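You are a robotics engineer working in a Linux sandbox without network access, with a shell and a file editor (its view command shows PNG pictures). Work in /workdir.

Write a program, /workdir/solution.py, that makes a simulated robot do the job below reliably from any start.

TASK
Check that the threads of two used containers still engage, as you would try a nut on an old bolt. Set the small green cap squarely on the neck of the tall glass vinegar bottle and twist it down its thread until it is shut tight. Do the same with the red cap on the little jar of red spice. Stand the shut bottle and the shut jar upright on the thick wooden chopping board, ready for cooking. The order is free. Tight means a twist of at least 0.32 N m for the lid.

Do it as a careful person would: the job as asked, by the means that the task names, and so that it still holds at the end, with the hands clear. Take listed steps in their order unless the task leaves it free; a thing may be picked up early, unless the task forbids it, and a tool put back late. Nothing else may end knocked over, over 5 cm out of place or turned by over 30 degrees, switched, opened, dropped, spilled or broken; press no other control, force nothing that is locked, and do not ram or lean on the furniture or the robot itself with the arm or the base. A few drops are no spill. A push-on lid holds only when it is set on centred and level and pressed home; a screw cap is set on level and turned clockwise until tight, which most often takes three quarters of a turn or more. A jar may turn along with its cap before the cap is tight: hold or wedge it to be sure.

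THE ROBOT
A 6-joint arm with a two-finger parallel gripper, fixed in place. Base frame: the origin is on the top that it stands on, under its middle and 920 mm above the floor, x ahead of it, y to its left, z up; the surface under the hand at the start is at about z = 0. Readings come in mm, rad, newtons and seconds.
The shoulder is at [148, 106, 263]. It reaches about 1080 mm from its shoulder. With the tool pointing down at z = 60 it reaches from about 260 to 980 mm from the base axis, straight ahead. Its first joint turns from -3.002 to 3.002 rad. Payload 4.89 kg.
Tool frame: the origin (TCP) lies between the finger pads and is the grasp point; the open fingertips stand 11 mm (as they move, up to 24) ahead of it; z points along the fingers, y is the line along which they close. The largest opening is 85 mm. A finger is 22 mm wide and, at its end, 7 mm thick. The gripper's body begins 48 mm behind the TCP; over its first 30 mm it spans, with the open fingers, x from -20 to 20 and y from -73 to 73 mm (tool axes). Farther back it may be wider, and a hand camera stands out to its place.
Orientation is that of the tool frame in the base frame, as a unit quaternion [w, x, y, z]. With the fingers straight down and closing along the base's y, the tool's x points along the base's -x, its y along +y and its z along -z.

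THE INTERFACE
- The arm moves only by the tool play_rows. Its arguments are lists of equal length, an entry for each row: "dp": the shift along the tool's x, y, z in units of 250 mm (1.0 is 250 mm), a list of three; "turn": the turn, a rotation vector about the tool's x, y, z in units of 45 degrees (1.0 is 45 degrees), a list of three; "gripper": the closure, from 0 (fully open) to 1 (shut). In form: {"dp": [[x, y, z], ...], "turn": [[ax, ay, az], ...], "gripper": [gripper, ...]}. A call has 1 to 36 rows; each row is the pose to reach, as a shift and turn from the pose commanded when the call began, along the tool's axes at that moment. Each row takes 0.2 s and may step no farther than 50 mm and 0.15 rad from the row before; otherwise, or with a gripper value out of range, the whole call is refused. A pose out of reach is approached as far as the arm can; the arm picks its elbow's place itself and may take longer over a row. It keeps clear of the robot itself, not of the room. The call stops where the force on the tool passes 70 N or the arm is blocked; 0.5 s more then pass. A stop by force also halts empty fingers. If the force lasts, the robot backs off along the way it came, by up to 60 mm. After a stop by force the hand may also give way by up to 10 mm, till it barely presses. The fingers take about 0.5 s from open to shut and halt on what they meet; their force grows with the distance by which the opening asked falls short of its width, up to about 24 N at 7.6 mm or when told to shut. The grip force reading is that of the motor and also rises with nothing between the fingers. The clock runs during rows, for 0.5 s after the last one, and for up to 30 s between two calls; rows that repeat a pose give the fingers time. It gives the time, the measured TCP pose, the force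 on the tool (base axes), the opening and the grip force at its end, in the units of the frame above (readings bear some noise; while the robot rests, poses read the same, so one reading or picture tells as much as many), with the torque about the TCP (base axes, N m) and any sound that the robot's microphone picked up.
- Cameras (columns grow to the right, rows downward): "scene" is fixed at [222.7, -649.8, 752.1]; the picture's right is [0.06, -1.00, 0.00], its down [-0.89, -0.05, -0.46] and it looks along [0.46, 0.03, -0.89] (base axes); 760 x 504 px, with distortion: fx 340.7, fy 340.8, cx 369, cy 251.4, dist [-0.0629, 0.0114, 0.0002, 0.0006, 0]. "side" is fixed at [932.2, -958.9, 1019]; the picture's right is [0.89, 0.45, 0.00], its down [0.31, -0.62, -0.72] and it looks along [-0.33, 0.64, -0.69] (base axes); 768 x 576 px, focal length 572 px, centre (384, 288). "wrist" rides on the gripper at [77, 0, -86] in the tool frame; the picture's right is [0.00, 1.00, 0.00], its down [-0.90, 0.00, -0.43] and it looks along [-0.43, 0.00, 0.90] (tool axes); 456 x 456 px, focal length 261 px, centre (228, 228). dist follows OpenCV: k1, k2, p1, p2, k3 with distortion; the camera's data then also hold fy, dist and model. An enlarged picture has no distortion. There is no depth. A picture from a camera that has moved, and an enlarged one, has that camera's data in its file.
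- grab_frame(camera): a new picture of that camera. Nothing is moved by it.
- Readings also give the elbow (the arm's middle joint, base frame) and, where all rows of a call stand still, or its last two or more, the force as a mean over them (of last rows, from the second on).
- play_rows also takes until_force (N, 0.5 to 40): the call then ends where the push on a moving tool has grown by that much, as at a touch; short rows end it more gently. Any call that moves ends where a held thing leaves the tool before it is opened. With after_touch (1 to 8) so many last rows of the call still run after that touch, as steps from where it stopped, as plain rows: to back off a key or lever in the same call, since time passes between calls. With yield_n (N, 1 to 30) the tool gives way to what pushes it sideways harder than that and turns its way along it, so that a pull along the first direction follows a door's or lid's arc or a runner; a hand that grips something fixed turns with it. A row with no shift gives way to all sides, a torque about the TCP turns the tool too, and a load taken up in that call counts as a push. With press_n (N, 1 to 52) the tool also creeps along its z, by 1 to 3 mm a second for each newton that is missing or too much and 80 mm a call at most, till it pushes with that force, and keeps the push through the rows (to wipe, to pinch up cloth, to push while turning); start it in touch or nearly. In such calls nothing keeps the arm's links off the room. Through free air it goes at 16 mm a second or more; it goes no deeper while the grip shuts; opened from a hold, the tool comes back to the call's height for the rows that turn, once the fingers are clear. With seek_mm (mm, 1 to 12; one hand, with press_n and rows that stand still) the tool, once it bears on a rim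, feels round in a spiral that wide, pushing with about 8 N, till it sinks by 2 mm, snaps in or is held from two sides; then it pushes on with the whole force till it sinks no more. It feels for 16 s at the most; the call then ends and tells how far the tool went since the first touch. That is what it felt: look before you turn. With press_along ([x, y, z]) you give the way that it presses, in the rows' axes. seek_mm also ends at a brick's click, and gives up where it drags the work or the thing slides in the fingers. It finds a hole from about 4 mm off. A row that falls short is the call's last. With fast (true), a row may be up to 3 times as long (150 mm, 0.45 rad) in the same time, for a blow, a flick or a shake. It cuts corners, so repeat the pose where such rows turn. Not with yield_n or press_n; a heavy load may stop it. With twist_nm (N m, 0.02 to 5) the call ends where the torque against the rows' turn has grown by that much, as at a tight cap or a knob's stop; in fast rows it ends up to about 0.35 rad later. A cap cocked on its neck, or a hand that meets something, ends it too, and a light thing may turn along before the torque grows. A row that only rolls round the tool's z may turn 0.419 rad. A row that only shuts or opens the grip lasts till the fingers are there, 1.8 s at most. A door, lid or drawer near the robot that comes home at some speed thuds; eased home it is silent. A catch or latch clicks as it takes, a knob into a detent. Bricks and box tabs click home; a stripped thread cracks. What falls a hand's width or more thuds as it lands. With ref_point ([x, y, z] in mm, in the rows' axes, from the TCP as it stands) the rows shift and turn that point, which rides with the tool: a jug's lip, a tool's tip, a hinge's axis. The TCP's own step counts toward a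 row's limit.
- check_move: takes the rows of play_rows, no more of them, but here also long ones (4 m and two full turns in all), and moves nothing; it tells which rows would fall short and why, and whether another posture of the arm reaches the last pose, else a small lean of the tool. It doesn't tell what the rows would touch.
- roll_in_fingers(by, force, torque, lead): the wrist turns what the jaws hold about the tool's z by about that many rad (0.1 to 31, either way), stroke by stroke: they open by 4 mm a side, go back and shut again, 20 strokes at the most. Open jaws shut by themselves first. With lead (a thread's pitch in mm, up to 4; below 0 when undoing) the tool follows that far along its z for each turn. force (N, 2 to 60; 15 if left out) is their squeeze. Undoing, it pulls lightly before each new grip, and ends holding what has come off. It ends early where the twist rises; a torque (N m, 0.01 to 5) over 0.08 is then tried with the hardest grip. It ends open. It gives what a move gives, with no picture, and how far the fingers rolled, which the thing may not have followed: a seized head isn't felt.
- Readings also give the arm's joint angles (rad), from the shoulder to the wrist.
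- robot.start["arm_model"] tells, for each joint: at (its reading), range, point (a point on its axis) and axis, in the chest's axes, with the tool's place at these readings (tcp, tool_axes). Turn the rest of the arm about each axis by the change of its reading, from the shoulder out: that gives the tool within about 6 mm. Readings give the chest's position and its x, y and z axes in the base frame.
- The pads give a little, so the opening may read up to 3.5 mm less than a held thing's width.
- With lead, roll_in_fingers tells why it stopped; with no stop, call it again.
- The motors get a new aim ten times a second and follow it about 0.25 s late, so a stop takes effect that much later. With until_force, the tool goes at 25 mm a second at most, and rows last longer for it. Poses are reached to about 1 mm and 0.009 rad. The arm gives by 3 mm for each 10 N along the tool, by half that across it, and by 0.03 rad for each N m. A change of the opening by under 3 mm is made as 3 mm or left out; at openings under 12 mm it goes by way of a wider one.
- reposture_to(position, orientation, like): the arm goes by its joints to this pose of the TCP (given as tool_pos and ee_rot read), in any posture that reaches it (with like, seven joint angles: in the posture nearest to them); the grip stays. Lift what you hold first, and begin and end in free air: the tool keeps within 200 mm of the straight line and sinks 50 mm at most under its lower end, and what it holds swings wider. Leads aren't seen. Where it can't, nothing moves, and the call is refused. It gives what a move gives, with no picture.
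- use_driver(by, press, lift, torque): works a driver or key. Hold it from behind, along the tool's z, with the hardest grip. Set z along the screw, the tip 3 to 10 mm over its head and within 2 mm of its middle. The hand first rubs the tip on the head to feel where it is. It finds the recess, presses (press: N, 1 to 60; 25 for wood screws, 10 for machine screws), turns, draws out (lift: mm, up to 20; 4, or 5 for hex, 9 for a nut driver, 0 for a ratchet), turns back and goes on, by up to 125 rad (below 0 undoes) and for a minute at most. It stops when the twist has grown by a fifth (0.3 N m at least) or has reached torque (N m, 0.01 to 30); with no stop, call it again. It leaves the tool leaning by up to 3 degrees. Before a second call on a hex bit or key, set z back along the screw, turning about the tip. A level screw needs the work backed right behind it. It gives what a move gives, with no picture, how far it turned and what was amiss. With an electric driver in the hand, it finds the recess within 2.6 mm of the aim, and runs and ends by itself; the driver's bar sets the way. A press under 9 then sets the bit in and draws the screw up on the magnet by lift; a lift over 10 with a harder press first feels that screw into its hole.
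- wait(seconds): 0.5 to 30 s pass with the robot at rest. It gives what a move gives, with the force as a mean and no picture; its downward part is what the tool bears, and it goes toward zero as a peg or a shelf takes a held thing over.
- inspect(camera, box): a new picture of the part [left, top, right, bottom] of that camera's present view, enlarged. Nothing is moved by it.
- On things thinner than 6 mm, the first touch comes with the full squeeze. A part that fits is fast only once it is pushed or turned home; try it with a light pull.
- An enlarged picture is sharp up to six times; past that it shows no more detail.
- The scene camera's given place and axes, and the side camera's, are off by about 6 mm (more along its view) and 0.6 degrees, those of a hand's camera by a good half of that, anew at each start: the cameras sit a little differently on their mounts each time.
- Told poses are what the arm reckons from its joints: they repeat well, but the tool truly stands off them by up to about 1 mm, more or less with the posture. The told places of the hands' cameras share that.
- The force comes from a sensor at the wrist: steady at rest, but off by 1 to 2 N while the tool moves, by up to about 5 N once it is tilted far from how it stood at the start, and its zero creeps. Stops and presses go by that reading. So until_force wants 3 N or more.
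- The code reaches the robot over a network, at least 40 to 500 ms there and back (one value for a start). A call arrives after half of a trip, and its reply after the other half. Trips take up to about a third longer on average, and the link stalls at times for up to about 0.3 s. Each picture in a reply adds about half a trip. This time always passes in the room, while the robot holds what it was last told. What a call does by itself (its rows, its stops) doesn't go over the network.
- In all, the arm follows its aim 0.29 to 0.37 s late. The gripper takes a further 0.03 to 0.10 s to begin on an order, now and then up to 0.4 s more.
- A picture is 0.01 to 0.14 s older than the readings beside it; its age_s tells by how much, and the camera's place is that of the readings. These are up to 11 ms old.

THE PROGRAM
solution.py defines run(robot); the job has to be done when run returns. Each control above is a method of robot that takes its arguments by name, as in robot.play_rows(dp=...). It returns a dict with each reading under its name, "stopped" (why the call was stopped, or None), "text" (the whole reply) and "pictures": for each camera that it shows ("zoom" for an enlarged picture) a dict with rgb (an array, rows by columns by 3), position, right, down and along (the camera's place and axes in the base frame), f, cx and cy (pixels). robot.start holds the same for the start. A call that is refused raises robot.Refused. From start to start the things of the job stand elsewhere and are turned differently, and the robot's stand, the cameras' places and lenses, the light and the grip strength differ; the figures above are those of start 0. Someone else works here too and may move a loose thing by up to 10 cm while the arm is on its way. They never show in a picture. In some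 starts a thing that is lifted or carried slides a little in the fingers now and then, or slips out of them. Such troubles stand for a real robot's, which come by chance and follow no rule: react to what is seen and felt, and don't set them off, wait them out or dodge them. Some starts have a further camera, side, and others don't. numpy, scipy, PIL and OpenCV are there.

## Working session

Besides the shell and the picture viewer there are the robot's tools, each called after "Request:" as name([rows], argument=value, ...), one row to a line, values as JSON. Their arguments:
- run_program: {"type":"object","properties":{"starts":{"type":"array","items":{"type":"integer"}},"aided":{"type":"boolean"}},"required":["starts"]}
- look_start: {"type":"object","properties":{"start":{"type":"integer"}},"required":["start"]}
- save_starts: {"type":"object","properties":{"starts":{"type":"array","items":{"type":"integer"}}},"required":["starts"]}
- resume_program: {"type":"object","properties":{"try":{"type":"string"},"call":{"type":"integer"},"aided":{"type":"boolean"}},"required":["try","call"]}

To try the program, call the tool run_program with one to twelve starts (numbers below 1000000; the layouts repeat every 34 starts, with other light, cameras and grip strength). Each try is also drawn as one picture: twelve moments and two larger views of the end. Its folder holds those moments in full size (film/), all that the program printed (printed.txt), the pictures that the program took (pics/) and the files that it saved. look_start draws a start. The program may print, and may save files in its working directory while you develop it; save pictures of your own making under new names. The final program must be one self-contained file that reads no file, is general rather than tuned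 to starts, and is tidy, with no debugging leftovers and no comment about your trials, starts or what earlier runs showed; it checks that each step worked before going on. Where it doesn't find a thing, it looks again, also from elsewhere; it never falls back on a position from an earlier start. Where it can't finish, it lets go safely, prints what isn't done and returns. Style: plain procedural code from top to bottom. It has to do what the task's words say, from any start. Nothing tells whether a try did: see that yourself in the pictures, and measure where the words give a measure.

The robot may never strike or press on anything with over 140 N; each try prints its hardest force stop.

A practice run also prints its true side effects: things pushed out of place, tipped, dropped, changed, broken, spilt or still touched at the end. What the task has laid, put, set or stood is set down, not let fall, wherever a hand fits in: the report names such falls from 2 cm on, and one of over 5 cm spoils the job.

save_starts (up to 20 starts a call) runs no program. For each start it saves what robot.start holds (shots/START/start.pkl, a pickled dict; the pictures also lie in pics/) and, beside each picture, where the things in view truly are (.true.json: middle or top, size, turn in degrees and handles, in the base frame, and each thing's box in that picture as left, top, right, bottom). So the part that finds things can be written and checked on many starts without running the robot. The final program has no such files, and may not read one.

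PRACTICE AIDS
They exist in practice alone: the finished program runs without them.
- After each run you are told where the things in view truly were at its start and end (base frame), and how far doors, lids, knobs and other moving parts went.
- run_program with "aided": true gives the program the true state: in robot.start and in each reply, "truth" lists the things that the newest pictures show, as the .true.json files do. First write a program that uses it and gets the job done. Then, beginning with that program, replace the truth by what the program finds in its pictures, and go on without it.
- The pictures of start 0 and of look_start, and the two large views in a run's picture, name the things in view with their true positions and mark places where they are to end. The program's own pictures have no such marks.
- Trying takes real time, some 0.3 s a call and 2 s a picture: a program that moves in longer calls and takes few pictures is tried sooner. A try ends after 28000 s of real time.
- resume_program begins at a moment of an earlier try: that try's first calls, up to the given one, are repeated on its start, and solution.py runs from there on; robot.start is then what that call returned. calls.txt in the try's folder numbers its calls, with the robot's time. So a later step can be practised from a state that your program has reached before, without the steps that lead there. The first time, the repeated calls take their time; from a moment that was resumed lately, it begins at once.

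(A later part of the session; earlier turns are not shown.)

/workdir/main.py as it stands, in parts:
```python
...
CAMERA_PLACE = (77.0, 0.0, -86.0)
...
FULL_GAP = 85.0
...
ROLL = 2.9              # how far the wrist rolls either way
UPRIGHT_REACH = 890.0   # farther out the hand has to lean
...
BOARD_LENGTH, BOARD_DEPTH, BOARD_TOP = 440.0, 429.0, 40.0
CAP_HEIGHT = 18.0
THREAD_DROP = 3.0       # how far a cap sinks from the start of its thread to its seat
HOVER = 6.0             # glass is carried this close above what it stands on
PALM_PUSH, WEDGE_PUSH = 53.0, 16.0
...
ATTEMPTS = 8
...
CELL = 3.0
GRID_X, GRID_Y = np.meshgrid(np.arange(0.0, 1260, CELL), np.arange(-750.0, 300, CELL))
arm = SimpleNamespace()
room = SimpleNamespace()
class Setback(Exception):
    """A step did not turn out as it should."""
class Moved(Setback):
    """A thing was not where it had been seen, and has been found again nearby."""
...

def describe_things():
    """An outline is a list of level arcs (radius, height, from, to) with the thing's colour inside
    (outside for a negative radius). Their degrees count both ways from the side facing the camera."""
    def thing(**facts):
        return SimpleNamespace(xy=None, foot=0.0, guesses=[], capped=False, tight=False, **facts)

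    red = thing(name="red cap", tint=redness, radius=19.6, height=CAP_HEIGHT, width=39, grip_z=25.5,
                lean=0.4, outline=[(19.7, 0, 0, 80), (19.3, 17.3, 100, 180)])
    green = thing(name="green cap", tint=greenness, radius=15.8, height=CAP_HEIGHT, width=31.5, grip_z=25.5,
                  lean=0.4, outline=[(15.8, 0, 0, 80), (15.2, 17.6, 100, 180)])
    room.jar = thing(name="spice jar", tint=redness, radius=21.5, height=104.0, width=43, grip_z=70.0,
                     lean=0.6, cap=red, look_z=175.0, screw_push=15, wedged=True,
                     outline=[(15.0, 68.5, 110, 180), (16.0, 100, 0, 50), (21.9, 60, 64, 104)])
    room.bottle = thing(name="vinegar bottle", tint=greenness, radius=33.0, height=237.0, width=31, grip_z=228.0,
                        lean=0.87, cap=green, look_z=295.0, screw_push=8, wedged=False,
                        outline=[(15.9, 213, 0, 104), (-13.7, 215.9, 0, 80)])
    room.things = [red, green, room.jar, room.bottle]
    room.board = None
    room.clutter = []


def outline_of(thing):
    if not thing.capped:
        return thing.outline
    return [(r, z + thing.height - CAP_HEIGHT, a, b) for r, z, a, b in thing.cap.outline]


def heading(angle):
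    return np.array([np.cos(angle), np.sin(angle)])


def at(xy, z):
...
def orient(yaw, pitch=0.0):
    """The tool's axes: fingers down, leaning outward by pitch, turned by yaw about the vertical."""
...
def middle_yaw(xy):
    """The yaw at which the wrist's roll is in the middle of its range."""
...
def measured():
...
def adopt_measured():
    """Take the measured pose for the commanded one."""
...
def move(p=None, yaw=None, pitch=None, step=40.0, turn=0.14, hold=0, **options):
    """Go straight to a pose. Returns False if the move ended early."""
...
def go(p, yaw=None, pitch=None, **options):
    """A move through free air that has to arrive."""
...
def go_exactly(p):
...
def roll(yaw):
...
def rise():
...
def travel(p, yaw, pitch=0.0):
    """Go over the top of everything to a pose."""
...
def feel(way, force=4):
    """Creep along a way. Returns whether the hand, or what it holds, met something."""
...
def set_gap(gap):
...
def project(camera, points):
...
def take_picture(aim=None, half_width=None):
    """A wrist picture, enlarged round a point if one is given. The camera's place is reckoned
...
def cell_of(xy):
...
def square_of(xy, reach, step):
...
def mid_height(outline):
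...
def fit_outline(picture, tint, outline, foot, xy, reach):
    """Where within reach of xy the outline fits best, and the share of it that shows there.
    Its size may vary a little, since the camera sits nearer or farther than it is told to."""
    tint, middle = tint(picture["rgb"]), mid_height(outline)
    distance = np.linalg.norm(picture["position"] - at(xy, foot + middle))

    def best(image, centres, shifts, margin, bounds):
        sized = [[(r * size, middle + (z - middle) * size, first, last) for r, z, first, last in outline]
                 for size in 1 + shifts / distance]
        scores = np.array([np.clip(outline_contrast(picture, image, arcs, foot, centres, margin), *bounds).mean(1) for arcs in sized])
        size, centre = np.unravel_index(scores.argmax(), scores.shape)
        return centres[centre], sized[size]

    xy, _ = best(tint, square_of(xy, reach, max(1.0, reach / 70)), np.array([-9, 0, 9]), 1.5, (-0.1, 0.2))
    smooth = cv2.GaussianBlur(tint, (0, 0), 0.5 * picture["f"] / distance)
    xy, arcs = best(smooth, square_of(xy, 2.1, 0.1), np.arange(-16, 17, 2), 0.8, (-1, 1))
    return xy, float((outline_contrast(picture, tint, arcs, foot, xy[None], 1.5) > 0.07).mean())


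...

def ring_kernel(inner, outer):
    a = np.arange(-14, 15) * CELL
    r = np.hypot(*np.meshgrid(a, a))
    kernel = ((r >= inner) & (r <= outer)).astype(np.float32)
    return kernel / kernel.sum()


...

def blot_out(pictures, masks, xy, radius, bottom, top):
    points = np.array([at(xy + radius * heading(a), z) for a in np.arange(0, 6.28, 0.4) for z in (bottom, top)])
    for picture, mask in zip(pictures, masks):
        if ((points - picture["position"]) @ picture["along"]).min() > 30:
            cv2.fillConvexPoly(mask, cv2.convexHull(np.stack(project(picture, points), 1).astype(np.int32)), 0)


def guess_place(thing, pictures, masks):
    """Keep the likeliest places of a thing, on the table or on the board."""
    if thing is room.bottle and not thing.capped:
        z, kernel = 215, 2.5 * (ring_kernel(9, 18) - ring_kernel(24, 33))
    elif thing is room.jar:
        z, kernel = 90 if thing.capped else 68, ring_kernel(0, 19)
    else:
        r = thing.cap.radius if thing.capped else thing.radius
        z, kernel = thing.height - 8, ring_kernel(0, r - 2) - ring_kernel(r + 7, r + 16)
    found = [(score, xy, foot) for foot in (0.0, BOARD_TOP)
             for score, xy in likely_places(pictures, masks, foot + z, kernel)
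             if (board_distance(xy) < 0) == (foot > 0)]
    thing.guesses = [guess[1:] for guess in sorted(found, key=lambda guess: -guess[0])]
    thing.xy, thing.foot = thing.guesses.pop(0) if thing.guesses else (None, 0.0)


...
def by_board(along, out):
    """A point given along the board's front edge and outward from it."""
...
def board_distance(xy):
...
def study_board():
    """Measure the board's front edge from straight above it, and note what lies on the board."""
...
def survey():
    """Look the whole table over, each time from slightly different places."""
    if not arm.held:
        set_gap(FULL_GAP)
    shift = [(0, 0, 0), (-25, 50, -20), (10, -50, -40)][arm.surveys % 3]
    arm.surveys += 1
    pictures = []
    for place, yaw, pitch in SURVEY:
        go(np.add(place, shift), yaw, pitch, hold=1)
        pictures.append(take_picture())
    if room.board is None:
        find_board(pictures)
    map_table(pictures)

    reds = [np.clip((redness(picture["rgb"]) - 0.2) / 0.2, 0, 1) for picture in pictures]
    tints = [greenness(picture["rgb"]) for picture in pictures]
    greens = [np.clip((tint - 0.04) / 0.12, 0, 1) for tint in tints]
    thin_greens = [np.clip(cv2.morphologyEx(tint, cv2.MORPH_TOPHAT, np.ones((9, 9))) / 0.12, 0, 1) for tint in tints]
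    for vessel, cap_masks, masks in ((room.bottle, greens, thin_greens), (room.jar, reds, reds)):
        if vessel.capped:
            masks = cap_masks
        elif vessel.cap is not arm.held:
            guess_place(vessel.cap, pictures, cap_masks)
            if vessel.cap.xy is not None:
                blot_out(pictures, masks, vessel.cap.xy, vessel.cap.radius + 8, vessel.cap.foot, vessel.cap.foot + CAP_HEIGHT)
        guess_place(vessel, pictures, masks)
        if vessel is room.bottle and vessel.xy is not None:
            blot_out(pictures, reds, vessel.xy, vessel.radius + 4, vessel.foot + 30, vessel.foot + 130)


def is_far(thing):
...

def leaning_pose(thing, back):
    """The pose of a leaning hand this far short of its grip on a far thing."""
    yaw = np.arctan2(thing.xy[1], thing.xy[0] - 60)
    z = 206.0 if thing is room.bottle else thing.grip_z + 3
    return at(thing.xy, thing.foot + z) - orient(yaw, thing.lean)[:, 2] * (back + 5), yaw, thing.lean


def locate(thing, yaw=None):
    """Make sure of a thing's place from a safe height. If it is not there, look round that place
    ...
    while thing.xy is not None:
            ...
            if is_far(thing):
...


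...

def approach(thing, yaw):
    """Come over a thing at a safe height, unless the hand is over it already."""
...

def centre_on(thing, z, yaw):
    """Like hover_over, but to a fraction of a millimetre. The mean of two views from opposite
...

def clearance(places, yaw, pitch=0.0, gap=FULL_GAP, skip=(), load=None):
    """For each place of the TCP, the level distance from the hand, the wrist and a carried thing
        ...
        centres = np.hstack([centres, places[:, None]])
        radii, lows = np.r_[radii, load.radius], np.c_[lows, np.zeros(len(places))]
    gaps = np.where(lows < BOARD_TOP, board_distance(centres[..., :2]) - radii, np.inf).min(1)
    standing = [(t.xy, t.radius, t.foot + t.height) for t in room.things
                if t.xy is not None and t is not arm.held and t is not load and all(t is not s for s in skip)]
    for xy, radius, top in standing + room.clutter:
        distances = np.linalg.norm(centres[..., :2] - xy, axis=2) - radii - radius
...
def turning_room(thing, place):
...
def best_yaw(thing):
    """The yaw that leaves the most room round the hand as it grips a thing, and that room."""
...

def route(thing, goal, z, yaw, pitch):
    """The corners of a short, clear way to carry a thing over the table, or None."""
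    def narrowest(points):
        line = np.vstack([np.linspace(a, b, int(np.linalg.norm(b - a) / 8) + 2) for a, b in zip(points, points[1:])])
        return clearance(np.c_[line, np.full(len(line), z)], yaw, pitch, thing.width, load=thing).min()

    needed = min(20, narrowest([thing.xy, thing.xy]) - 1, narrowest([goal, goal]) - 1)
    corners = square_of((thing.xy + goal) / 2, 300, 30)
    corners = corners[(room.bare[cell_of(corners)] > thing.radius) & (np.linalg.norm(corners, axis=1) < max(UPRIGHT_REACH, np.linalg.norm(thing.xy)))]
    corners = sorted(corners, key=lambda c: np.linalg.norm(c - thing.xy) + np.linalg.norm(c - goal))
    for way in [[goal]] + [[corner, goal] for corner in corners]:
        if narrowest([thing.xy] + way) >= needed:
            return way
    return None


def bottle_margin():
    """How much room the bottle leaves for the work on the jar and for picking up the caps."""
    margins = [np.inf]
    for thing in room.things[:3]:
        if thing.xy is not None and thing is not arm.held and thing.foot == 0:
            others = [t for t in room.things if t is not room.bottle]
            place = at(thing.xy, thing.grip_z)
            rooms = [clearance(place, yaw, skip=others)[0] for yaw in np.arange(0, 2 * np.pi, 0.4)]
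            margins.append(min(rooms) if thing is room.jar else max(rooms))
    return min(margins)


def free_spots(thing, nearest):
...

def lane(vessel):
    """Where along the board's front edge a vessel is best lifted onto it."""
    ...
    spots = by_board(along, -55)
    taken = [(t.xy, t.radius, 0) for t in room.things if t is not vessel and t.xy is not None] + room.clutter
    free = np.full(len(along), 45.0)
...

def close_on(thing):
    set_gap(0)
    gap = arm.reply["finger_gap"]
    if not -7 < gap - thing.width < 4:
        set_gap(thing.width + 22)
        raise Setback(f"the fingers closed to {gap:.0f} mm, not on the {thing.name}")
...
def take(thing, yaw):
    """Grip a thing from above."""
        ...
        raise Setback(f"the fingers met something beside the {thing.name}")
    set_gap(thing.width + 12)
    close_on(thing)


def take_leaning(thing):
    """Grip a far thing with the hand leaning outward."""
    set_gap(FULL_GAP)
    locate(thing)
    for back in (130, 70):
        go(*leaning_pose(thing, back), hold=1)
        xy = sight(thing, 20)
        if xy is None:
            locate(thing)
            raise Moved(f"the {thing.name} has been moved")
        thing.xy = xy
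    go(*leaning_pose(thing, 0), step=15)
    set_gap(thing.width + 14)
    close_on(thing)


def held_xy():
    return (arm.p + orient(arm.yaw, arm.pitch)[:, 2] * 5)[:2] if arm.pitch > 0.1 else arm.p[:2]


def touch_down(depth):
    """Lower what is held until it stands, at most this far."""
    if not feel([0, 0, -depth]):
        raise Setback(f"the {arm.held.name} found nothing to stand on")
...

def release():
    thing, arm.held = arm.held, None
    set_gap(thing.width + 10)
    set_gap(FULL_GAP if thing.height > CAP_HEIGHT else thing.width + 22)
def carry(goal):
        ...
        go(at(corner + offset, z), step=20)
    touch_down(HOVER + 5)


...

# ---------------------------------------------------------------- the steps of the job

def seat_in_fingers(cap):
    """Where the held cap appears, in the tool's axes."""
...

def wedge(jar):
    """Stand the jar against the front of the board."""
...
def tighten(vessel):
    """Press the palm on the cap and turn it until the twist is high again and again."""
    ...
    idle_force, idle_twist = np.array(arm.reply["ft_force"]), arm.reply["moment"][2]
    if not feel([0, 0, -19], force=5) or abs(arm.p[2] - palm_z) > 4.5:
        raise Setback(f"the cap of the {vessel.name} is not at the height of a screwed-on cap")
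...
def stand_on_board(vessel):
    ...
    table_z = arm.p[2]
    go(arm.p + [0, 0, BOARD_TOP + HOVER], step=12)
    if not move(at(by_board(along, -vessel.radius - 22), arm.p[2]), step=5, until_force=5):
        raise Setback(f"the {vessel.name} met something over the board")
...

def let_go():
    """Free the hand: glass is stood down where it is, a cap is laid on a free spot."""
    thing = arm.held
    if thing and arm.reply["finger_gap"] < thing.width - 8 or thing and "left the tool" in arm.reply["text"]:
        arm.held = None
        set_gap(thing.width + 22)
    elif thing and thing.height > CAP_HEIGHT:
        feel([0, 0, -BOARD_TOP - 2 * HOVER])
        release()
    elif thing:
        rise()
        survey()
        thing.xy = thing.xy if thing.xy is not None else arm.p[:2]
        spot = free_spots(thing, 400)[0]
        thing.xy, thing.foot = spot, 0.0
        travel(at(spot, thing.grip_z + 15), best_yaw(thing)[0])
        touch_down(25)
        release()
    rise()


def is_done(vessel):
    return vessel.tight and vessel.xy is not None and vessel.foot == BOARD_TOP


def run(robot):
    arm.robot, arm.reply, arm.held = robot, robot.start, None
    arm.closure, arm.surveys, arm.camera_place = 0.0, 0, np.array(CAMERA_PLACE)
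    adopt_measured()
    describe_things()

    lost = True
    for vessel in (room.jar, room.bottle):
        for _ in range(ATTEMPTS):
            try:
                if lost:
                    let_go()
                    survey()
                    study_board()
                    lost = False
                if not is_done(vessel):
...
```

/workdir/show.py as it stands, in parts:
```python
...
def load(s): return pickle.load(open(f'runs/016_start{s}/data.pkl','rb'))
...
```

```bash
cd /workdir; for s in 1 2 9 22 24 31 11 4 15; do echo "S$s: $(grep -E 'close_on|feel|slipped' runs/018_start$s/log.txt | awk '/close_on (spice|vineg)/{on=1} /close_on (red|green)/{on=0} on' | sed -E 's/^ *[0-9]+ [0-9]+ //; s/true.*//; s/close_on (.....)[a-z ]* gap/\n \1/; s/feel True//; s/\[ *[-0-9.]+ +[-0-9.]+ +([-0-9.]+) *\] F \[[^,]*,[^,]*, ([^]]*)\]/z\1(\2)/; s/p \[ *[-0-9.]+ +[-0-9.]+ +([-0-9.]+) *\]/@\1/' | tr -d '\n' | sed 's/  */ /g' | cut -c1-420)"; done
```

```text
S1:  spice 42.9 f 32.9 @70.2 z70.3(0.4) z72.3(-0.8) z70.1(-0.4) z55.4(1.1) spice 42.4 f 33.7 @70.8 z70.8(0.2) z110.6(0.2) vineg 29.1 f 33.6 @209.2 z214.6(-6.2) vineg 30.7 f 33.5 @227.8 z227.7(-7.0) z268.(-6.0)
S2:  spice 41.5 f 25.7 @70.5 z70.3(-0.3) z72.4(-2.1) z70.4(-1.0) z55.8(0.9) spice 41.5 f 25.5 @69.7 z69.9(0.1) z109.7(-0.8) vineg 30.4 f 26.1 @208.5 z215.(-1.3) vineg 25.6 f 26.0 @210.6 z210.2(-3.7) vineg 31.2 f 25.2 @228.4 z228.6(-6.2) z268.6(-5.8)
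S9:  vineg 26.0 f 25.0 @228.3 z228.4(-5.3) spice 41.6 f 24.6 @70. z70.(0.1) z72.3(-1.8) z69.9(0.4) z55.7(1.2) spice 41.6 f 24.9 @70.2 z70.(-0.4) z110.1(-0.2) vineg 31.2 f 24.8 @229.1 z229.5(-6.5) z270.2(-6.4)
S22:  spice 42.3 f 22.5 @70.1 move SETBACK Setback the spice jar slipped out of the fingerswedge SETBACK Setback the spice jar slipped out of the fingerstighten SETBACK Setback the spice jar slipped out of the fingers spice 42.3 f 22.7 @71. z70.8(0.1) z73.2(-2.2) z71.(0.0) z55.5(1.2) spice 41.6 f 23.1 @70.6 z70.4(0.3) z110.3(0.3) vineg 30.8 f 22.7 @228.7 z228.9(-5.8) z269.(-6.0)
S24:  spice 41.5 f 24.8 @69.8 z69.6(0.3) z71.6(-1.1) z69.4(0.1) z56.(1.6) spice 42.2 f 24.5 @70.1 z70.1(0.9) z110.2(1.1) vineg 30.3 f 24.4 @208.8 z216.1(1.1) vineg 25.5 f 24.9 @210.3 z210.3(-5.5) vineg 31.3 f 25.1 @228.1 z228.(-5.7) z267.9(-5.4)
S31:  vineg 25.6 f 33.3 @228.6 z228.7(-5.9) spice 42.8 f 33.5 @70.1 z70.1(-0.5) z72.(-1.8) z69.9(-0.4) z55.6(0.6) spice 42.0 f 33.5 @70. z70.2(-0.3) z110.1(-0.5) vineg 30.8 f 33.7 @227.8 z227.7(-5.8) z267.7(-5.2)
S11:  vineg 25.7 f 42.9 @227.9 z235.8(-4.5) spice 42.9 f 42.3 @70.1 z70.1(-0.6) z73.(-2.7) z70.2(-0.6) z55.6(0.3)
S4:  spice 42.0 f 37.5 @70. z77.5(2.2) z79.3(0.6) z77.2(1.9) z55.5(2.6) vineg 29.2 f 37.5 @209.2 z215.9(-0.2) vineg 25.6 f 37.9 @227.8 z227.6(-3.9)
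S15:  vineg 25.9 f 28.8 @228. z228.(-4.7) spice 42.9 f 29.0 @69.8 z70.1(1.1) z72.2(-0.8) z70.2(0.3) z55.3(1.3) spice 42.2 f 28.7 @69.9 z69.7(0.6) z110.(0.8)
```

```bash
cd /workdir; cat > t18.py <<'E'
import pickle,numpy as np,glob,json
np.set_printoptions(precision=1,suppress=True,linewidth=200)
for s in (4,11,9,22):
    D=pickle.load(open(f'runs/019_start{s}/data.pkl','rb')); out=[]
    for tag,pic,p,R,T in D:
        c=T['centre'] if 'centre' in T else T['red cap']['centre']
        out.append('%s %.0f'%(tag,c[2]-p[2]+16.5))
    print(s,' | '.join(out))
E
python t18.py; for s in 4 9 11 22; do echo S$s $(grep seat_in runs/018_start$s/log.txt | sed -E 's/.*\] true \[[^,]*,[^,]*, ([0-9.]*)\].*/\1/' | awk '$1>20{print ($1>200? $1-278.5 : $1-158.5)}' | head -30| tr '\n' ' '); done
cat > t19.py <<'E'
import json,glob,numpy as np
for s in range(34):
    T={}
    for f in glob.glob(f'shots/{s}/**/*.true.json',recursive=True):
        J=json.load(open(f)); J=J if isinstance(J,list) else J.get('things',J)
        for t in J: T[t['name']+(str(int(max(t['size']))) if t['name']=='lid' else '')]=t['centre'][:2]
    print(s,[(k[:5],[int(x) for x in v]) for k,v in T.items() if k[:3] in('cho','spi','vin')])
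E
python t19.py | sed "s/[(),']//g"
```

```text
4 grip 0 | up20 0 | up80 -0 | roll -8 | back -8
11 grip 0 | up20 -0 | up80 -0 | roll -0 | back 4
9 grip -1 | up20 -1 | up80 -0 | roll -1 | back 3
22 grip 0 | up20 -0 | up80 0 | roll 1 | back 1
S4 3.5 8.5 4.5 4.5 5.5 5.5 0.5 -0.5 2.5 0.5
S9 1.5 3.5 0.5
S11 7.5 6.5 10.5 -0.5 -0.5 -0.5 -0.5 0.5 0.5 1.5 -0.5 5.5 3.5 2.5 4.5 -0.5
S22 -0.5 2.5 -0.5
0 [vineg [1021 5] spice [573 -82] chopp [322 -460]]
1 [vineg [896 -61] spice [667 4] chopp [422 -460]]
2 [vineg [960 85] spice [675 52] chopp [422 -410]]
3 [vineg [922 -94] spice [425 -10] chopp [372 -460]]
4 [vineg [965 111] spice [882 -39] chopp [472 -410]]
5 [vineg [1064 48] spice [515 127] chopp [422 -410]]
6 [vineg [1058 -44] spice [636 -157] chopp [422 -460]]
7 [vineg [940 -45] spice [824 -2] chopp [422 -460]]
8 [vineg [1085 -131] spice [693 -9] chopp [422 -460]]
9 [vineg [708 -61] spice [497 81] chopp [422 -410]]
10 [vineg [1067 6] spice [617 103] chopp [422 -410]]
11 [vineg [789 -9] spice [573 -185] chopp [422 -460]]
12 [vineg [900 -137] spice [811 60] chopp [422 -460]]
13 [vineg [1027 -16] spice [844 12] chopp [422 -460]]
14 [vineg [919 -71] spice [678 54] chopp [472 -460]]
15 [vineg [704 -23] spice [638 -106] chopp [372 -460]]
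16 [vineg [789 66] spice [463 -180] chopp [372 -460]]
17 [vineg [925 39] spice [635 -75] chopp [372 -460]]
18 [vineg [1030 9] spice [721 64] chopp [422 -460]]
19 [vineg [1090 50] spice [643 -69] chopp [422 -460]]
20 [vineg [871 30] spice [644 62] chopp [472 -460]]
21 [vineg [1112 -6] spice [491 -25] chopp [472 -460]]
22 [vineg [850 -8] spice [755 -162] chopp [372 -460]]
23 [vineg [1087 -119] spice [623 -53] chopp [422 -460]]
24 [vineg [1013 -138] spice [519 -35] chopp [422 -460]]
25 [vineg [1024 -146] spice [410 -58] chopp [422 -460]]
26 [vineg [1093 -22] spice [520 103] chopp [422 -410]]
27 [vineg [811 -65] spice [484 29] chopp [372 -410]]
28 [vineg [921 33] spice [667 -6] chopp [372 -460]]
29 [vineg [914 -141] spice [476 -53] chopp [472 -460]]
30 [vineg [940 -140] spice [691 76] chopp [472 -460]]
31 [vineg [740 20] spice [704 -149] chopp [422 -460]]
32 [vineg [755 40] spice [547 -58] chopp [372 -460]]
33 [vineg [1071 -11] spice [565 28] chopp [372 -460]]
```

```bash
cd /workdir; grep -h -E ' put_cap_on true' runs/018_start*/log.txt | sed -E 's/.*turned ([0-9]+).*/\1/' | tr '\n' ' '; grep -h sank runs/018_start*/printed.txt; python - <<'E'
s=open('main.py').read()
def rep(a,b,n=1):
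    global s
    assert s.count(a)==n,(a,s.count(a)); s=s.replace(a,b)
def fn(name,nxt,new):
    global s
    a=s.index('def %s('%name); b=s.index(nxt,a+5); s=s[:a]+new.strip('\n')+'\n\n\n'+s[b:]
rep("HOVER = 6.0             # glass is carried this close above what it stands on","HOVER = 15.0            # glass is carried this close above what it stands on")
fn('describe_things','def heading','''
def describe_things():
    """An outline is a list of level arcs (radius, height, from, to) with the thing's colour inside
    (outside for a negative radius). Their degrees count both ways from the side facing the camera."""
    def thing(**facts):
        return SimpleNamespace(xy=None, foot=0.0, guesses=[], capped=False, tight=False, **facts)

    red = thing(name="red cap", tint=redness, radius=19.6, height=CAP_HEIGHT, width=39, grip_z=25.5, lean=0.4,
                outline=[(19.7, 0, 0, 80), (19.3, 17.3, 100, 180)], least_share=0.75)
    green = thing(name="green cap", tint=greenness, radius=15.8, height=CAP_HEIGHT, width=31.5, grip_z=25.5, lean=0.4,
                  outline=[(15.8, 0, 0, 80), (15.2, 17.6, 100, 180)], least_share=0.75)
    room.jar = thing(name="spice jar", tint=redness, radius=21.5, height=104.0, width=43, grip_z=70.0, lean=0.6,
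                     weight=1.2, cap=red, look_z=175.0, screw_push=15, wedged=True,
                     outline=[(14.6, 75.5, 115, 180), (16.2, 101.5, 0, 52), (21.2, 73, 60, 108)], least_share=0.62,
                     capped_outline=[(19.3, 103.3, 92, 180), (21.4, 73, 48, 72)])
    room.bottle = thing(name="vinegar bottle", tint=greenness, radius=33.0, height=237.0, width=31, grip_z=228.0, lean=0.87,
                        weight=5.6, cap=green, look_z=295.0, screw_push=8, wedged=False,
                        outline=[(15.9, 213, 0, 104), (-13.7, 215.9, 0, 80)], least_share=0.72,
                        capped_outline=[(15.8, 219, 0, 80), (15.2, 236.6, 100, 180)])
    room.things = [red, green, room.jar, room.bottle]
    room.board = None
    room.clutter = []


def others(thing):
    """The other things that stand in a known place."""
    return [t for t in room.things if t is not thing and t is not arm.held and t.xy is not None]
''')
rep('''    tint, middle = tint(picture["rgb"]), mid_height(outline)
''','''    middle = mid_height(outline)
''')
fn('sight','def ring_kernel','''
def blot_out(picture, image, thing, margin, bottom, top):
    """Wipe a thing, between two heights over its foot, from an image."""
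    points = np.array([at(thing.xy + (thing.radius + margin) * heading(a), thing.foot + z)
                       for a in np.arange(0, 6.28, 0.4) for z in (bottom, top)])
    if ((points - picture["position"]) @ picture["along"]).min() > 30:
        cv2.fillConvexPoly(image, cv2.convexHull(np.stack(project(picture, points), 1).astype(np.int32)), float(np.median(image)))


def sight(thing, reach, least_share=None):
    """Look for a thing within reach of where it is thought to be. Returns its place or None."""
    outline = thing.capped_outline if thing.capped else thing.outline
    picture = take_picture(at(thing.xy, thing.foot + mid_height(outline)), reach + 28)
    tint = thing.tint(picture["rgb"])
    for other in others(thing) if reach > 50 else []:
        blot_out(picture, tint, other, 2, 0, min(other.height, 130))
    xy, share = fit_outline(picture, tint, outline, thing.foot, thing.xy, reach)
    return xy if share > (least_share or thing.least_share) else None
''')
a=s.index('def blot_out(pictures'); b=s.index('def guess_place'); s=s[:a]+s[b:]
rep('''            if vessel.cap.xy is not None:
                blot_out(pictures, masks, vessel.cap.xy, vessel.cap.radius + 8, vessel.cap.foot, vessel.cap.foot + CAP_HEIGHT)
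''','''            for picture, mask in zip(pictures, masks) if vessel.cap.xy is not None else []:
                blot_out(picture, mask, vessel.cap, 8, 0, CAP_HEIGHT)
''')
rep('''        if vessel is room.bottle and vessel.xy is not None:
            blot_out(pictures, reds, vessel.xy, vessel.radius + 4, vessel.foot + 30, vessel.foot + 130)
''','''        for picture, mask in zip(pictures, reds) if vessel is room.bottle and vessel.xy is not None else []:
            blot_out(picture, mask, vessel, 4, 30, 130)
''')
fn('leaning_pose','def locate','''
def leaning_pose(thing, back, swing=0.0):
    """The pose of a leaning hand this far short of its grip on a far thing."""
    yaw = np.arctan2(thing.xy[1], thing.xy[0] - 60) + swing
    z = 214.0 if thing is room.bottle else thing.grip_z + 3
    return at(thing.xy, thing.foot + z) - orient(yaw, thing.lean)[:, 2] * (back + 5), yaw, thing.lean
''')
fn('approach','def centre_on','''
def confirm_place(thing, yaw=None):
    thought = thing.xy
    locate(thing, yaw)
    if np.linalg.norm(thing.xy - thought) > 20:
        raise Moved(f"the {thing.name} has been moved")


def approach(thing, yaw):
    """Come over a thing at a safe height, unless the hand is over it already."""
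    if np.linalg.norm(arm.p[:2] - thing.xy) > 15 or arm.pitch > 0.1:
        confirm_place(thing, yaw)


def hover_over(thing, z, yaw):
    """Bring the hand to this height and yaw over a thing, and see where exactly the thing is."""
    approach(thing, yaw)
    if abs(yaw - arm.yaw) > 0.05:
        move(at(arm.p, max(z, arm.p[2])))
        roll(yaw)
    go(at(thing.xy, z), hold=1)
    xy = sight(thing, 16)
    if xy is None:
        confirm_place(thing, yaw)
        travel(at(thing.xy, z), yaw)
        xy = sight(thing, 10, least_share=0.45)
    if xy is None:
        raise Setback(f"the {thing.name} does not show from close by")
    return xy
''')
rep('''    standing = [(t.xy, t.radius, t.foot + t.height) for t in room.things
                if t.xy is not None and t is not arm.held and t is not load and all(t is not s for s in skip)]
''','''    standing = [(t.xy, t.radius, t.foot + t.height) for t in others(load) if all(t is not s for s in skip)]
''')
fn('bottle_margin','def lane','''
def elbow_room(thing):
    """How much room the bottle leaves the hand: the jar needs it all round, a cap from one side."""
    if thing is room.bottle or thing.xy is None or thing is arm.held or thing.tight:
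        return np.inf
    rooms = [clearance(at(thing.xy, thing.foot + thing.grip_z), yaw, skip=others(room.bottle))[0]
             for yaw in np.arange(0, 2 * np.pi, 0.4)]
    return min(rooms) if thing is room.jar else max(rooms)


def free_spots(thing, nearest):
    """Spots on the bare table where a thing is easy to work on, best first."""
    spots = square_of((650, -50), 260, 20)
    reach, edge = np.linalg.norm(spots, axis=1), room.bare[cell_of(spots)]
    apart = np.min([np.linalg.norm(spots - t.xy, axis=1) for t in others(thing)] + [board_distance(spots) + 30], axis=0)
    cost = np.linalg.norm(spots - thing.xy, axis=1) - 4 * np.minimum(edge, 90) - 4 * np.minimum(apart, 170)
    good = (edge > thing.radius + 12) & (apart > 75) & (reach > nearest) & (reach < UPRIGHT_REACH - 30)
    return spots[good][np.argsort(cost[good])]


def spot_for(thing, yaw, pitch):
    """A free spot that a thing can be carried to and where nothing is crowded, or None."""
    z = (leaning_pose(thing, 0)[0][2] if pitch else thing.grip_z) + HOVER
    for spot in free_spots(thing, 600 if pitch else 450)[:120]:
        stands_at, thing.xy = thing.xy, spot
        roomy = min(map(elbow_room, room.things if thing is room.bottle else [thing])) > 25
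        thing.xy = stands_at
        if roomy and route(thing, spot, z, yaw, pitch):
            return spot
    return None
''')
rep("taken = [(t.xy, t.radius, 0) for t in room.things if t is not vessel and t.xy is not None] + room.clutter",
    "taken = [(t.xy, t.radius + 110 * (t is room.bottle), 0) for t in others(vessel)] + room.clutter")
rep('''def close_on(thing):
    set_gap(0)
''','''def close_on(thing):
    set_gap(thing.width + 12)
    arm.idle_force = np.array(arm.reply["ft_force"])
    set_gap(0)
''')
rep('''    set_gap(thing.width + 12)
    close_on(thing)


def take_leaning''','''    close_on(thing)


def take_leaning''')
fn('take_leaning','def held_xy','''
def take_leaning(thing):
    """Grip a far thing with the hand leaning outward. A low view tells the bearing but not the
    range, so the thing is sighted from the left and from the right."""
    set_gap(FULL_GAP)
    confirm_place(thing)
    across, offsets = [], []
    for swing in (-0.3, 0.3):
        go(*leaning_pose(thing, 115, swing), hold=1)
        xy = sight(thing, 24)
        if xy is None:
            confirm_place(thing)
            raise Setback(f"the {thing.name} does not show from close by")
        across.append(measured()[1][:2, 1])
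        offsets.append(across[-1] @ xy)
    thing.xy = np.linalg.solve(across, offsets)
    go(*leaning_pose(thing, 70), hold=1)
    if sight(thing, 24) is None:
        confirm_place(thing)
        raise Setback(f"the {thing.name} does not show from close by")
    go(*leaning_pose(thing, 0), step=15)
    close_on(thing)
''')
fn('carry','# ---------------------------------------------------------------- the steps','''
def hangs_free():
    """Whether the hand bears the weight of what it holds."""
    return arm.reply["ft_force"][2] - arm.idle_force[2] < 2.5 - getattr(arm.held, "weight", 0)


def carry(goal):
    """Carry what is held low over the table and stand it at the goal, still in the fingers.
    It goes in short legs, and higher if it slides down in the fingers and scrapes."""
    thing = arm.held
    thing.xy = held_xy()
    table_z = arm.p[2]
    way = route(thing, goal, table_z + HOVER, arm.yaw, arm.pitch)
    if way is None:
        raise Setback(f"there is no clear way for the {thing.name}")
    go(arm.p + [0, 0, HOVER], step=5, hold=2)
    for corner in way:
        for stop in np.linspace(held_xy(), corner, int(np.linalg.norm(corner - held_xy()) / 50) + 2)[1:]:
            go(arm.p + at(stop - held_xy(), 0), step=17, hold=2)
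            if not hangs_free():
                go(arm.p + [0, 0, 10], step=5, hold=2)
                if arm.p[2] > table_z + HOVER + 15:
                    raise Setback(f"the {thing.name} keeps sliding in the fingers")
    touch_down(arm.p[2] - table_z + 10)


def fetch(thing):
    """Move a thing to a free spot. Returns False if it cannot be taken or carried as things stand."""
    if is_far(thing):
        place, yaw, pitch = leaning_pose(thing, 0)
        free = clearance([place, leaning_pose(thing, 115)[0]], yaw, pitch, skip=[thing]).min()
    else:
        (yaw, free), pitch = best_yaw(thing), 0.0
    spot = spot_for(thing, yaw, pitch) if free > 10 else None
    if spot is None:
        return False
    take_leaning(thing) if pitch else take(thing, yaw)
    carry(spot)
    release()
    return True


def make_room(vessel):
    """See that a vessel and its cap are within reach of the upright hand and not crowded."""
    needed = [vessel] if vessel.capped else [vessel, vessel.cap]
    for thing in needed + [room.bottle]:
        if thing.xy is None:
            raise Setback(f"the {thing.name} is not in sight")
    if vessel is room.jar:
        locate(room.bottle)
    for _ in range(4):
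        awkward = [thing for thing in needed if is_far(thing) or elbow_room(thing) < 15]
        if not awkward:
            return
        if not any(fetch(thing) for thing in awkward + [room.bottle]):
            break
    raise Setback(f"there is no room to work on the {vessel.name}")
''')
a=s.index('def seat_in_fingers'); b=s.index('def wedge')
s=s[:a]+'''def run_down(vessel):
    """Press the held cap on and turn it. Returns whether it sank along the thread."""
    move(hold=3, press_n=vessel.screw_push)
    begin_z, begin_yaw = measured()[0][2], arm.yaw
    move(yaw=begin_yaw - 5.2, turn=0.15, press_n=vessel.screw_push)
    engaged = begin_z - measured()[0][2] > THREAD_DROP / 2
    if not engaged:
        move(yaw=begin_yaw, turn=0.15, press_n=vessel.screw_push)
    adopt_measured()
    return engaged


def put_cap_on(vessel):
    """Set the cap on the neck and run it down the thread until the glass turns along."""
    cap = vessel.cap
    take(cap, best_yaw(cap)[0])
    go(arm.p + [0, 0, 20], step=10)
    thread_z = vessel.foot + vessel.height - CAP_HEIGHT + cap.grip_z + THREAD_DROP
    for _ in range(4):
        try:
            centre_on(vessel, vessel.foot + vessel.look_z, middle_yaw(vessel.xy) + ROLL)
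        except Moved:
            if is_far(vessel) or elbow_room(vessel) < 10:
                raise
            continue
        go_exactly(at(vessel.xy, thread_z + 24))
        if not feel([0, 0, -38]):
            raise Setback(f"the {cap.name} met no neck")
        if arm.p[2] < thread_z - 2.5:   # the cap has slid up in the fingers: take it anew
            release()
            go(at(arm.p, thread_z))
            close_on(cap)
        if run_down(vessel):
            vessel.capped, vessel.xy, cap.xy = True, arm.p[:2], None
            release()
            go(arm.p + [0, 0, 35])
            return
        go(arm.p + [0, 0, 40], step=10)
    raise Setback(f"the {cap.name} does not go onto the neck")


'''+s[b:]
rep("or abs(arm.p[2] - palm_z) > 4.5:","or not -2.5 < arm.p[2] - palm_z < 5:")
rep('''    go(arm.p + [0, 0, BOARD_TOP + HOVER], step=12)
''','''    go(arm.p + [0, 0, BOARD_TOP + HOVER], step=14)
''')
rep('''    touch_down(HOVER + 5)
    if arm.p[2] < table_z + BOARD_TOP - 15:''','''    touch_down(HOVER + 12)
    if arm.p[2] < table_z + BOARD_TOP - 20:''')
rep('''    release()
    locate(vessel)
''','''    release()
''')
a=s.index('def let_go')
s=s[:a]+'''def let_go():
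    """Free the hand: glass is stood down where it is, a cap is laid on a free spot."""
    thing = arm.held
    if thing and (arm.reply["finger_gap"] < thing.width - 8 or "left the tool" in arm.reply["text"]):
        arm.held = None
        set_gap(FULL_GAP)
    elif thing and thing.height > CAP_HEIGHT:
        feel([0, 0, -BOARD_TOP - 3 * HOVER])
        release()
    elif thing:
        rise()
        if room.jar.xy is None or room.bottle.xy is None:
            survey()
        thing.xy, thing.foot = next(iter(free_spots(thing, 400)), thing.xy), 0.0
        travel(at(thing.xy, thing.grip_z + 15), best_yaw(thing)[0])
        touch_down(28)
        release()
    rise()


def is_done(vessel):
    return vessel.tight and vessel.xy is not None and vessel.foot == BOARD_TOP


def finish(vessel):
    if not is_done(vessel):
        make_room(vessel)
        if not vessel.capped:
            put_cap_on(vessel)
        if not vessel.tight:
            tighten(vessel)
        stand_on_board(vessel)
    locate(vessel)
    if not is_done(vessel) or board_distance(vessel.xy) > -vessel.radius:
        raise Setback(f"the {vessel.name} does not stand on the board")


def run(robot):
    arm.robot, arm.reply, arm.held = robot, robot.start, None
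    arm.closure, arm.surveys, arm.camera_place = 0.0, 0, np.array(CAMERA_PLACE)
    adopt_measured()
    describe_things()

    lost = True
    for vessel in (room.jar, room.bottle, room.jar):
        for _ in range(ATTEMPTS):
            try:
                if lost:
                    let_go()
                    survey()
                    study_board()
                    lost = False
                finish(vessel)
                break
            except (Setback, robot.Refused) as trouble:
                print(f"Trying again: {trouble}")
                lost = arm.held is not None or not isinstance(trouble, Moved)
    try:
        let_go()
    except (Setback, robot.Refused) as trouble:
        print(f"Could not clear the hand: {trouble}")
    for vessel in (room.jar, room.bottle):
        print(f"The {vessel.name} is {'shut and on the board' if is_done(vessel) else 'NOT done'}.")
'''
open('main.py','w').write(s)
E
python -c "import main"
```

```text
246 255 246 246 247 257 246 258 247 256 246 254 246 247 256 
```

```bash
cd /workdir; python - <<'E'
s=open('main.py').read()
s=s.replace("    if not is_done(vessel) or board_distance(vessel.xy) > -vessel.radius:\n","    if not is_done(vessel):\n")
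open('main.py','w').write(s)
E
cat > plan.py <<'E'
import json,glob,numpy as np,cv2,time,sys
import main as M
from main import *
Lay=[]
for s in range(34):
    T={}
    for f in glob.glob(f'shots/{s}/**/*.true.json',recursive=True):
        J=json.load(open(f)); J=J if isinstance(J,list) else J.get('things',J)
        for t in J: T[t['name']]=np.array(t['centre'][:2],float)
    Lay.append((T['chopping board'],T['spice jar'],T['vinegar bottle']))
def setup(s):
    c,j,b=Lay[s]; describe_things(); arm.held=None
    room.board=SimpleNamespace(front=c+[0,214.5],angle=0.0)
    for t,xy in zip(room.things,(c+[108,360],c+[358,360],j,b)): t.xy=xy.copy()
    bare=(GRID_X>250)&(GRID_X<1170)&(GRID_Y<c[1]+560)&((GRID_Y>c[1]+262)|((GRID_Y>c[1]+215)&(np.abs(GRID_X-c[0])<240)))
    room.bare=cv2.distanceTransform(bare.astype(np.uint8),cv2.DIST_L2,5)*CELL
log=[]
def _take(t,yaw): arm.held=t; arm.yaw=yaw; arm.pitch=0; arm.p=at(t.xy,t.grip_z)
def _lean(t): arm.held=t; arm.p,arm.yaw,arm.pitch=leaning_pose(t,0)
def _carry(g):
    t=arm.held; w=route(t,g,arm.p[2]+HOVER,arm.yaw,arm.pitch)
    if w is None: raise Setback('no route '+t.name)
    log.append('%s%s%d'%(t.name[0],'/' if arm.pitch else '-',sum(np.linalg.norm(a-b) for a,b in zip([t.xy]+w,w)))); t.xy=np.array(g)
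def _rel(): arm.held=None
M.take,M.take_leaning,M.carry,M.release,M.locate=_take,_lean,_carry,_rel,lambda *a:None
def job():
    for v in (room.jar,room.bottle):
        make_room(v)
        r=best_yaw(v.cap)[1]
        if r<5: log.append('CAPROOM%d'%r)
        v.capped=True; v.cap.xy=None
        if v.wedged:
            a=lane(v); _take(v,0.0)
            r=clearance(arm.p,0.0,skip=[v])[0]
            if r<5: log.append('JARROOM%d'%r)
            _carry(by_board(a,v.radius+18)); v.xy=by_board(a,v.radius); _rel()
            if elbow_room(v)<10: log.append('WEDGEROOM')
        v.tight=True
        a=lane(v); _take(v,-np.pi/2); _carry(by_board(a,v.radius+12)); v.xy=by_board(a,-v.radius-22); v.foot=40; _rel()
if __name__=='__main__':
  rng=np.random.default_rng(1); bad=0; n=0
  for s in range(34):
    for k in range(int(sys.argv[1])):
        setup(s); log.clear(); t0=time.time(); mv=''
        if k:
            while True:
                t=room.things[rng.integers(4)]; xy=t.xy+rng.uniform(50,100)*heading(rng.uniform(0,6.3))
                if room.bare[cell_of(xy)]>t.radius*.5 and all(np.linalg.norm(xy-o.xy)>o.radius+t.radius+20 for o in others(t)): break
            t.xy=xy; mv=t.name[0]
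        st=[t.xy.astype(int).tolist() for t in room.things]
        try: job()
        except Setback as e: log.append('FAIL %s'%e)
        n+=1; b=any(l[0].isupper() for l in log); bad+=b
        if b or (k==0 and len(sys.argv)>2): print(s,mv,' '.join(log),st if b else '','%.1fs'%(time.time()-t0))
  print(bad,n)
E
python plan.py 12 v
```

```text
0  s-236 s-12 v/171 v-615  0.0s
1  s-286 s-12 v/84 v-540  0.0s
2  s-290 s-12 v/111 v-544  0.0s
3  s-196 s-12 v/126 v-587  0.0s
3 r CAPROOM-3 s-196 s-12 v/126 v-587 [[477, -46], [730, -100], [425, -10], [922, -94]] 0.0s
3 r CAPROOM4 s-196 s-12 v/126 v-587 [[399, -77], [730, -100], [425, -10], [922, -94]] 0.0s
4  s-486 s-12 v/340 v-303  0.1s
4 g s-378 s-12 FAIL there is no room to work on the vinegar bottle [[580, -50], [804, 8], [882, -39], [965, 111]] 0.3s
4 v v-171 FAIL no route spice jar [[580, -50], [830, -50], [882, -39], [880, 110]] 3.7s
5  s-286 s-12 v/215 v-544  0.0s
6  s-171 s-12 v/214 v-540  0.0s
7  s-174 s-279 s-12 v/105 v-540  0.0s
8  s-296 s-12 v/274 v-540  0.0s
9  s-238 s-12 v-155 v-270  0.1s
10  s-296 s-12 v/226 v-544  0.0s
11  s-103 s-12 v-199 v-317  0.1s
12  s-430 s-12 v/155 v-540  0.0s
13  s-431 s-12 v/178 v-540  0.0s
14  s-303 s-12 v/308 v-297  0.1s
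14 v s-303 s-12 FAIL there is no room to work on the vinegar bottle [[580, -100], [830, -100], [678, 54], [879, -151]] 1.9s
15  s-168 s-241 s-12 v-174 v-297  0.1s
16  s-48 s-12 v-555  0.0s
16 s CAPROOM-2 s-107 s-12 v-555 [[480, -100], [730, -100], [516, -154], [789, 66]] 0.0s
17  s-250 s-12 v/80 v-587  0.0s
18  s-367 s-12 v/180 v-540  0.0s
19  s-219 s-12 v/243 v-540  0.0s
20  s-294 s-12 v-522  0.0s
21  s-183 s-12 v/482 v-297  0.1s
22  s-335 s-12 v-580  0.0s
23  s-214 s-12 v/269 v-540  0.0s
24  CAPROOM-2 s-177 s-12 v/220 v-540 [[530, -100], [780, -100], [519, -35], [1013, -138]] 0.0s
24 v CAPROOM-2 s-177 s-12 v/168 v-540 [[530, -100], [780, -100], [519, -35], [1004, -56]] 0.0s
24 g CAPROOM-2 s-177 s-12 v/457 v-299 [[530, -100], [848, -93], [519, -35], [1013, -138]] 0.1s
24 v CAPROOM-2 s-177 s-12 v/163 v-540 [[530, -100], [780, -100], [519, -35], [983, -84]] 0.0s
24 r CAPROOM3 s-177 s-12 v/220 v-540 [[474, -90], [780, -100], [519, -35], [1013, -138]] 0.0s
24 g CAPROOM-2 s-177 s-12 v/220 v-540 [[530, -100], [840, -128], [519, -35], [1013, -138]] 0.0s
24 v CAPROOM-2 s-177 s-12 v/178 v-540 [[530, -100], [780, -100], [519, -35], [1018, -49]] 0.0s
24 v CAPROOM-2 s-177 s-12 v/168 v-540 [[530, -100], [780, -100], [519, -35], [949, -125]] 0.0s
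25  s-160 s-12 v/233 v-540  0.0s
26  s-263 s-12 v/259 v-544  0.0s
27  s-195 s-12 v-121 v-583  0.0s
28  s-316 s-12 v/74 v-587  0.0s
29  s-159 s-12 v/436 v-235  0.1s
29 s CAPROOM1 s-66 s-12 v/436 v-235 [[580, -100], [830, -100], [521, -139], [914, -141]] 0.1s
30  s-328 s-12 v/435 v-235  0.1s
31  s-238 s-12 g-252 v-446  1.2s
32  s-193 s-12 v-512  0.0s
33  s-274 s-12 v/221 v-587  0.0s
15 408
```

```bash
cd /workdir; python - <<'E'
s=open('main.py').read()
def rep(a,b,n=1):
    global s
    assert s.count(a)==n,(a,s.count(a)); s=s.replace(a,b)
def fn(name,nxt,new):
    global s
    a=s.index('def %s('%name); b=s.index(nxt,a+5); s=s[:a]+new.strip('\n')+'\n\n\n'+s[b:]
rep("gap=FULL_GAP, skip=(), load=None):","gap=FULL_GAP, skip=(), load=None, lift=0.0):")
rep("np.c_[lows, np.zeros(len(places))]","np.c_[lows, np.full(len(places), lift)]")
fn('route','def free_spots','''
def route(thing, goal, z, yaw, pitch):
    """How far to lift a thing that is gripped at height z, and the corners of a short, clear way
    over the table to the goal, or None. It is lifted over a cap only if there is no way round."""
    def narrowest(points):
        line = np.vstack([np.linspace(a, b, int(np.linalg.norm(b - a) / 8) + 2) for a, b in zip(points, points[1:])])
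        return clearance(np.c_[line, np.full(len(line), z + lift)], yaw, pitch, thing.width, load=thing, lift=lift).min()

    corners = square_of((thing.xy + goal) / 2, 300, 30)
    corners = corners[(room.bare[cell_of(corners)] > thing.radius)
                      & (np.linalg.norm(corners, axis=1) < max(UPRIGHT_REACH, np.linalg.norm(thing.xy)))]
    corners = sorted(corners, key=lambda c: np.linalg.norm(c - thing.xy) + np.linalg.norm(c - goal))
    for lift in (HOVER, HOVER + CAP_HEIGHT + 3):
        needed = min(20, narrowest([thing.xy, thing.xy]) - 1, narrowest([goal, goal]) - 1)
        for way in [[goal]] + [[corner, goal] for corner in corners]:
            if narrowest([thing.xy] + way) >= needed:
                return lift, way
    return None


def elbow_room(thing):
    """The room that the hand has at a thing: at a cap from its best side, at the jar on every side."""
    if thing is room.bottle or thing.xy is None or thing is arm.held or thing.tight:
        return np.inf
    if thing is room.jar:
        return turning_room(thing, at(thing.xy, thing.foot + thing.grip_z))
    return best_yaw(thing)[1] + 20
''')
rep('''    z = (leaning_pose(thing, 0)[0][2] if pitch else thing.grip_z) + HOVER
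''','''    z = leaning_pose(thing, 0)[0][2] if pitch else thing.grip_z
''')
rep('''        roomy = min(map(elbow_room, room.things if thing is room.bottle else [thing])) > 25
        thing.xy = stands_at
''','''        roomy = all(elbow_room(t) > 25 for t in room.things if t.xy is not None and np.linalg.norm(t.xy - spot) < 260)
        thing.xy = stands_at
''')
rep('''    way = route(thing, goal, table_z + HOVER, arm.yaw, arm.pitch)
    if way is None:
        raise Setback(f"there is no clear way for the {thing.name}")
    go(arm.p + [0, 0, HOVER], step=5, hold=2)
''','''    lift, way = route(thing, goal, table_z, arm.yaw, arm.pitch) or (0, None)
    if way is None:
        raise Setback(f"there is no clear way for the {thing.name}")
    go(arm.p + [0, 0, lift], step=5, hold=2)
''')
rep("if arm.p[2] > table_z + HOVER + 15:","if arm.p[2] > table_z + lift + 15:")
rep('''        if not any(fetch(thing) for thing in awkward + [room.bottle]):
''','''        neighbours = sorted(others(awkward[0]), key=lambda t: np.linalg.norm(t.xy - awkward[0].xy) - t.height / 2)
        if not any(fetch(thing) for thing in awkward[:1] + neighbours if thing.foot == 0):
''')
rep("            if is_far(vessel) or elbow_room(vessel) < 10:","            if is_far(vessel) or elbow_room(vessel) < 15:")
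open('main.py','w').write(s)
E
sed -i "s/route(t,g,arm.p\[2\]+HOVER,arm.yaw,arm.pitch)/route(t,g,arm.p[2],arm.yaw,arm.pitch)/; s/    log.append('%s%s%d'%(t.name\[0\],/    l,w=w; log.append('%s%s%d'%(t.name[0]+'^'*(l>20),/; s/if r<5: log.append('CAPROOM/if r<-5: log.append('CAPROOM/" plan.py; python plan.py 25 v | awk '{printf "%s | ", $0} /FAIL|ROOM/{print ""}'
```

```text
0  s-236 s-12 v/171 v-615  0.0s | 1  s-286 s-12 v/84 v-540  0.0s | 2  s-290 s-12 v/111 v-544  0.0s | 3  s-196 s-12 v/126 v-587  0.0s | 4  s-486 s-12 v/258 v-378  0.1s | 4 s v/258 v-0 v-0 v-0 FAIL there is no room to work on the spice jar [[580, -50], [830, -50], [968, -7], [965, 111]] 0.1s | 
5  s-286 s-12 v/215 v-544  0.0s | 6  s-171 s-12 v/214 v-540  0.0s | 7  s-174 s-279 s-12 v/105 v-540  0.1s | 8  s-296 s-12 v/274 v-540  0.0s | 9  s-238 s-12 v-137 v-287  0.1s | 10  s-296 s-12 v/226 v-544  0.0s | 11  s-103 s-12 v-477  0.0s | 12  s-430 s-12 v/155 v-540  0.1s | 13  s-431 s-12 v/178 v-540  0.0s | 14  s-303 s-12 v/265 v-340  0.1s | 15  s-218 s-270 s-12 v-138 v-340  0.7s | 16  s-48 s-12 v-555  0.0s | 17  s-250 s-12 v/80 v-587  0.0s | 18  s-367 s-12 v/180 v-540  0.0s | 19  s-219 s-12 v/243 v-540  0.0s | 20  s-294 s-12 v-522  0.0s | 21  s-183 s-12 v/442 v-340  0.1s | 21 g s-183 s-12 v/406 v-0 v-0 v-0 FAIL there is no room to work on the vinegar bottle [[580, -100], [907, -54], [491, -25], [1112, -6]] 0.1s | 
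22  s-335 s-12 v-580  0.0s | 22 v r-14 r-0 r-0 r-0 FAIL there is no room to work on the spice jar [[480, -100], [730, -100], [755, -162], [821, -97]] 4.0s | 
23  s-214 s-12 v/269 v-540  0.0s | 24  s-177 s-12 v/220 v-540  0.0s | 25  s-160 s-12 v/233 v-540  0.0s | 26  s-263 s-12 v/259 v-544  0.0s | 27  s-195 s-12 v-121 v-583  0.1s | 28  s-316 s-12 v/74 v-587  0.0s | 29  s-159 s-12 v/351 v-340  0.1s | 30  s-328 s-12 v/343 v-340  0.1s | 31  s-238 s-12 v-446  0.0s | 32  s-193 s-12 v-512  0.0s | 33  s-274 s-12 v/221 v-587  0.0s | 3 850 | 
```

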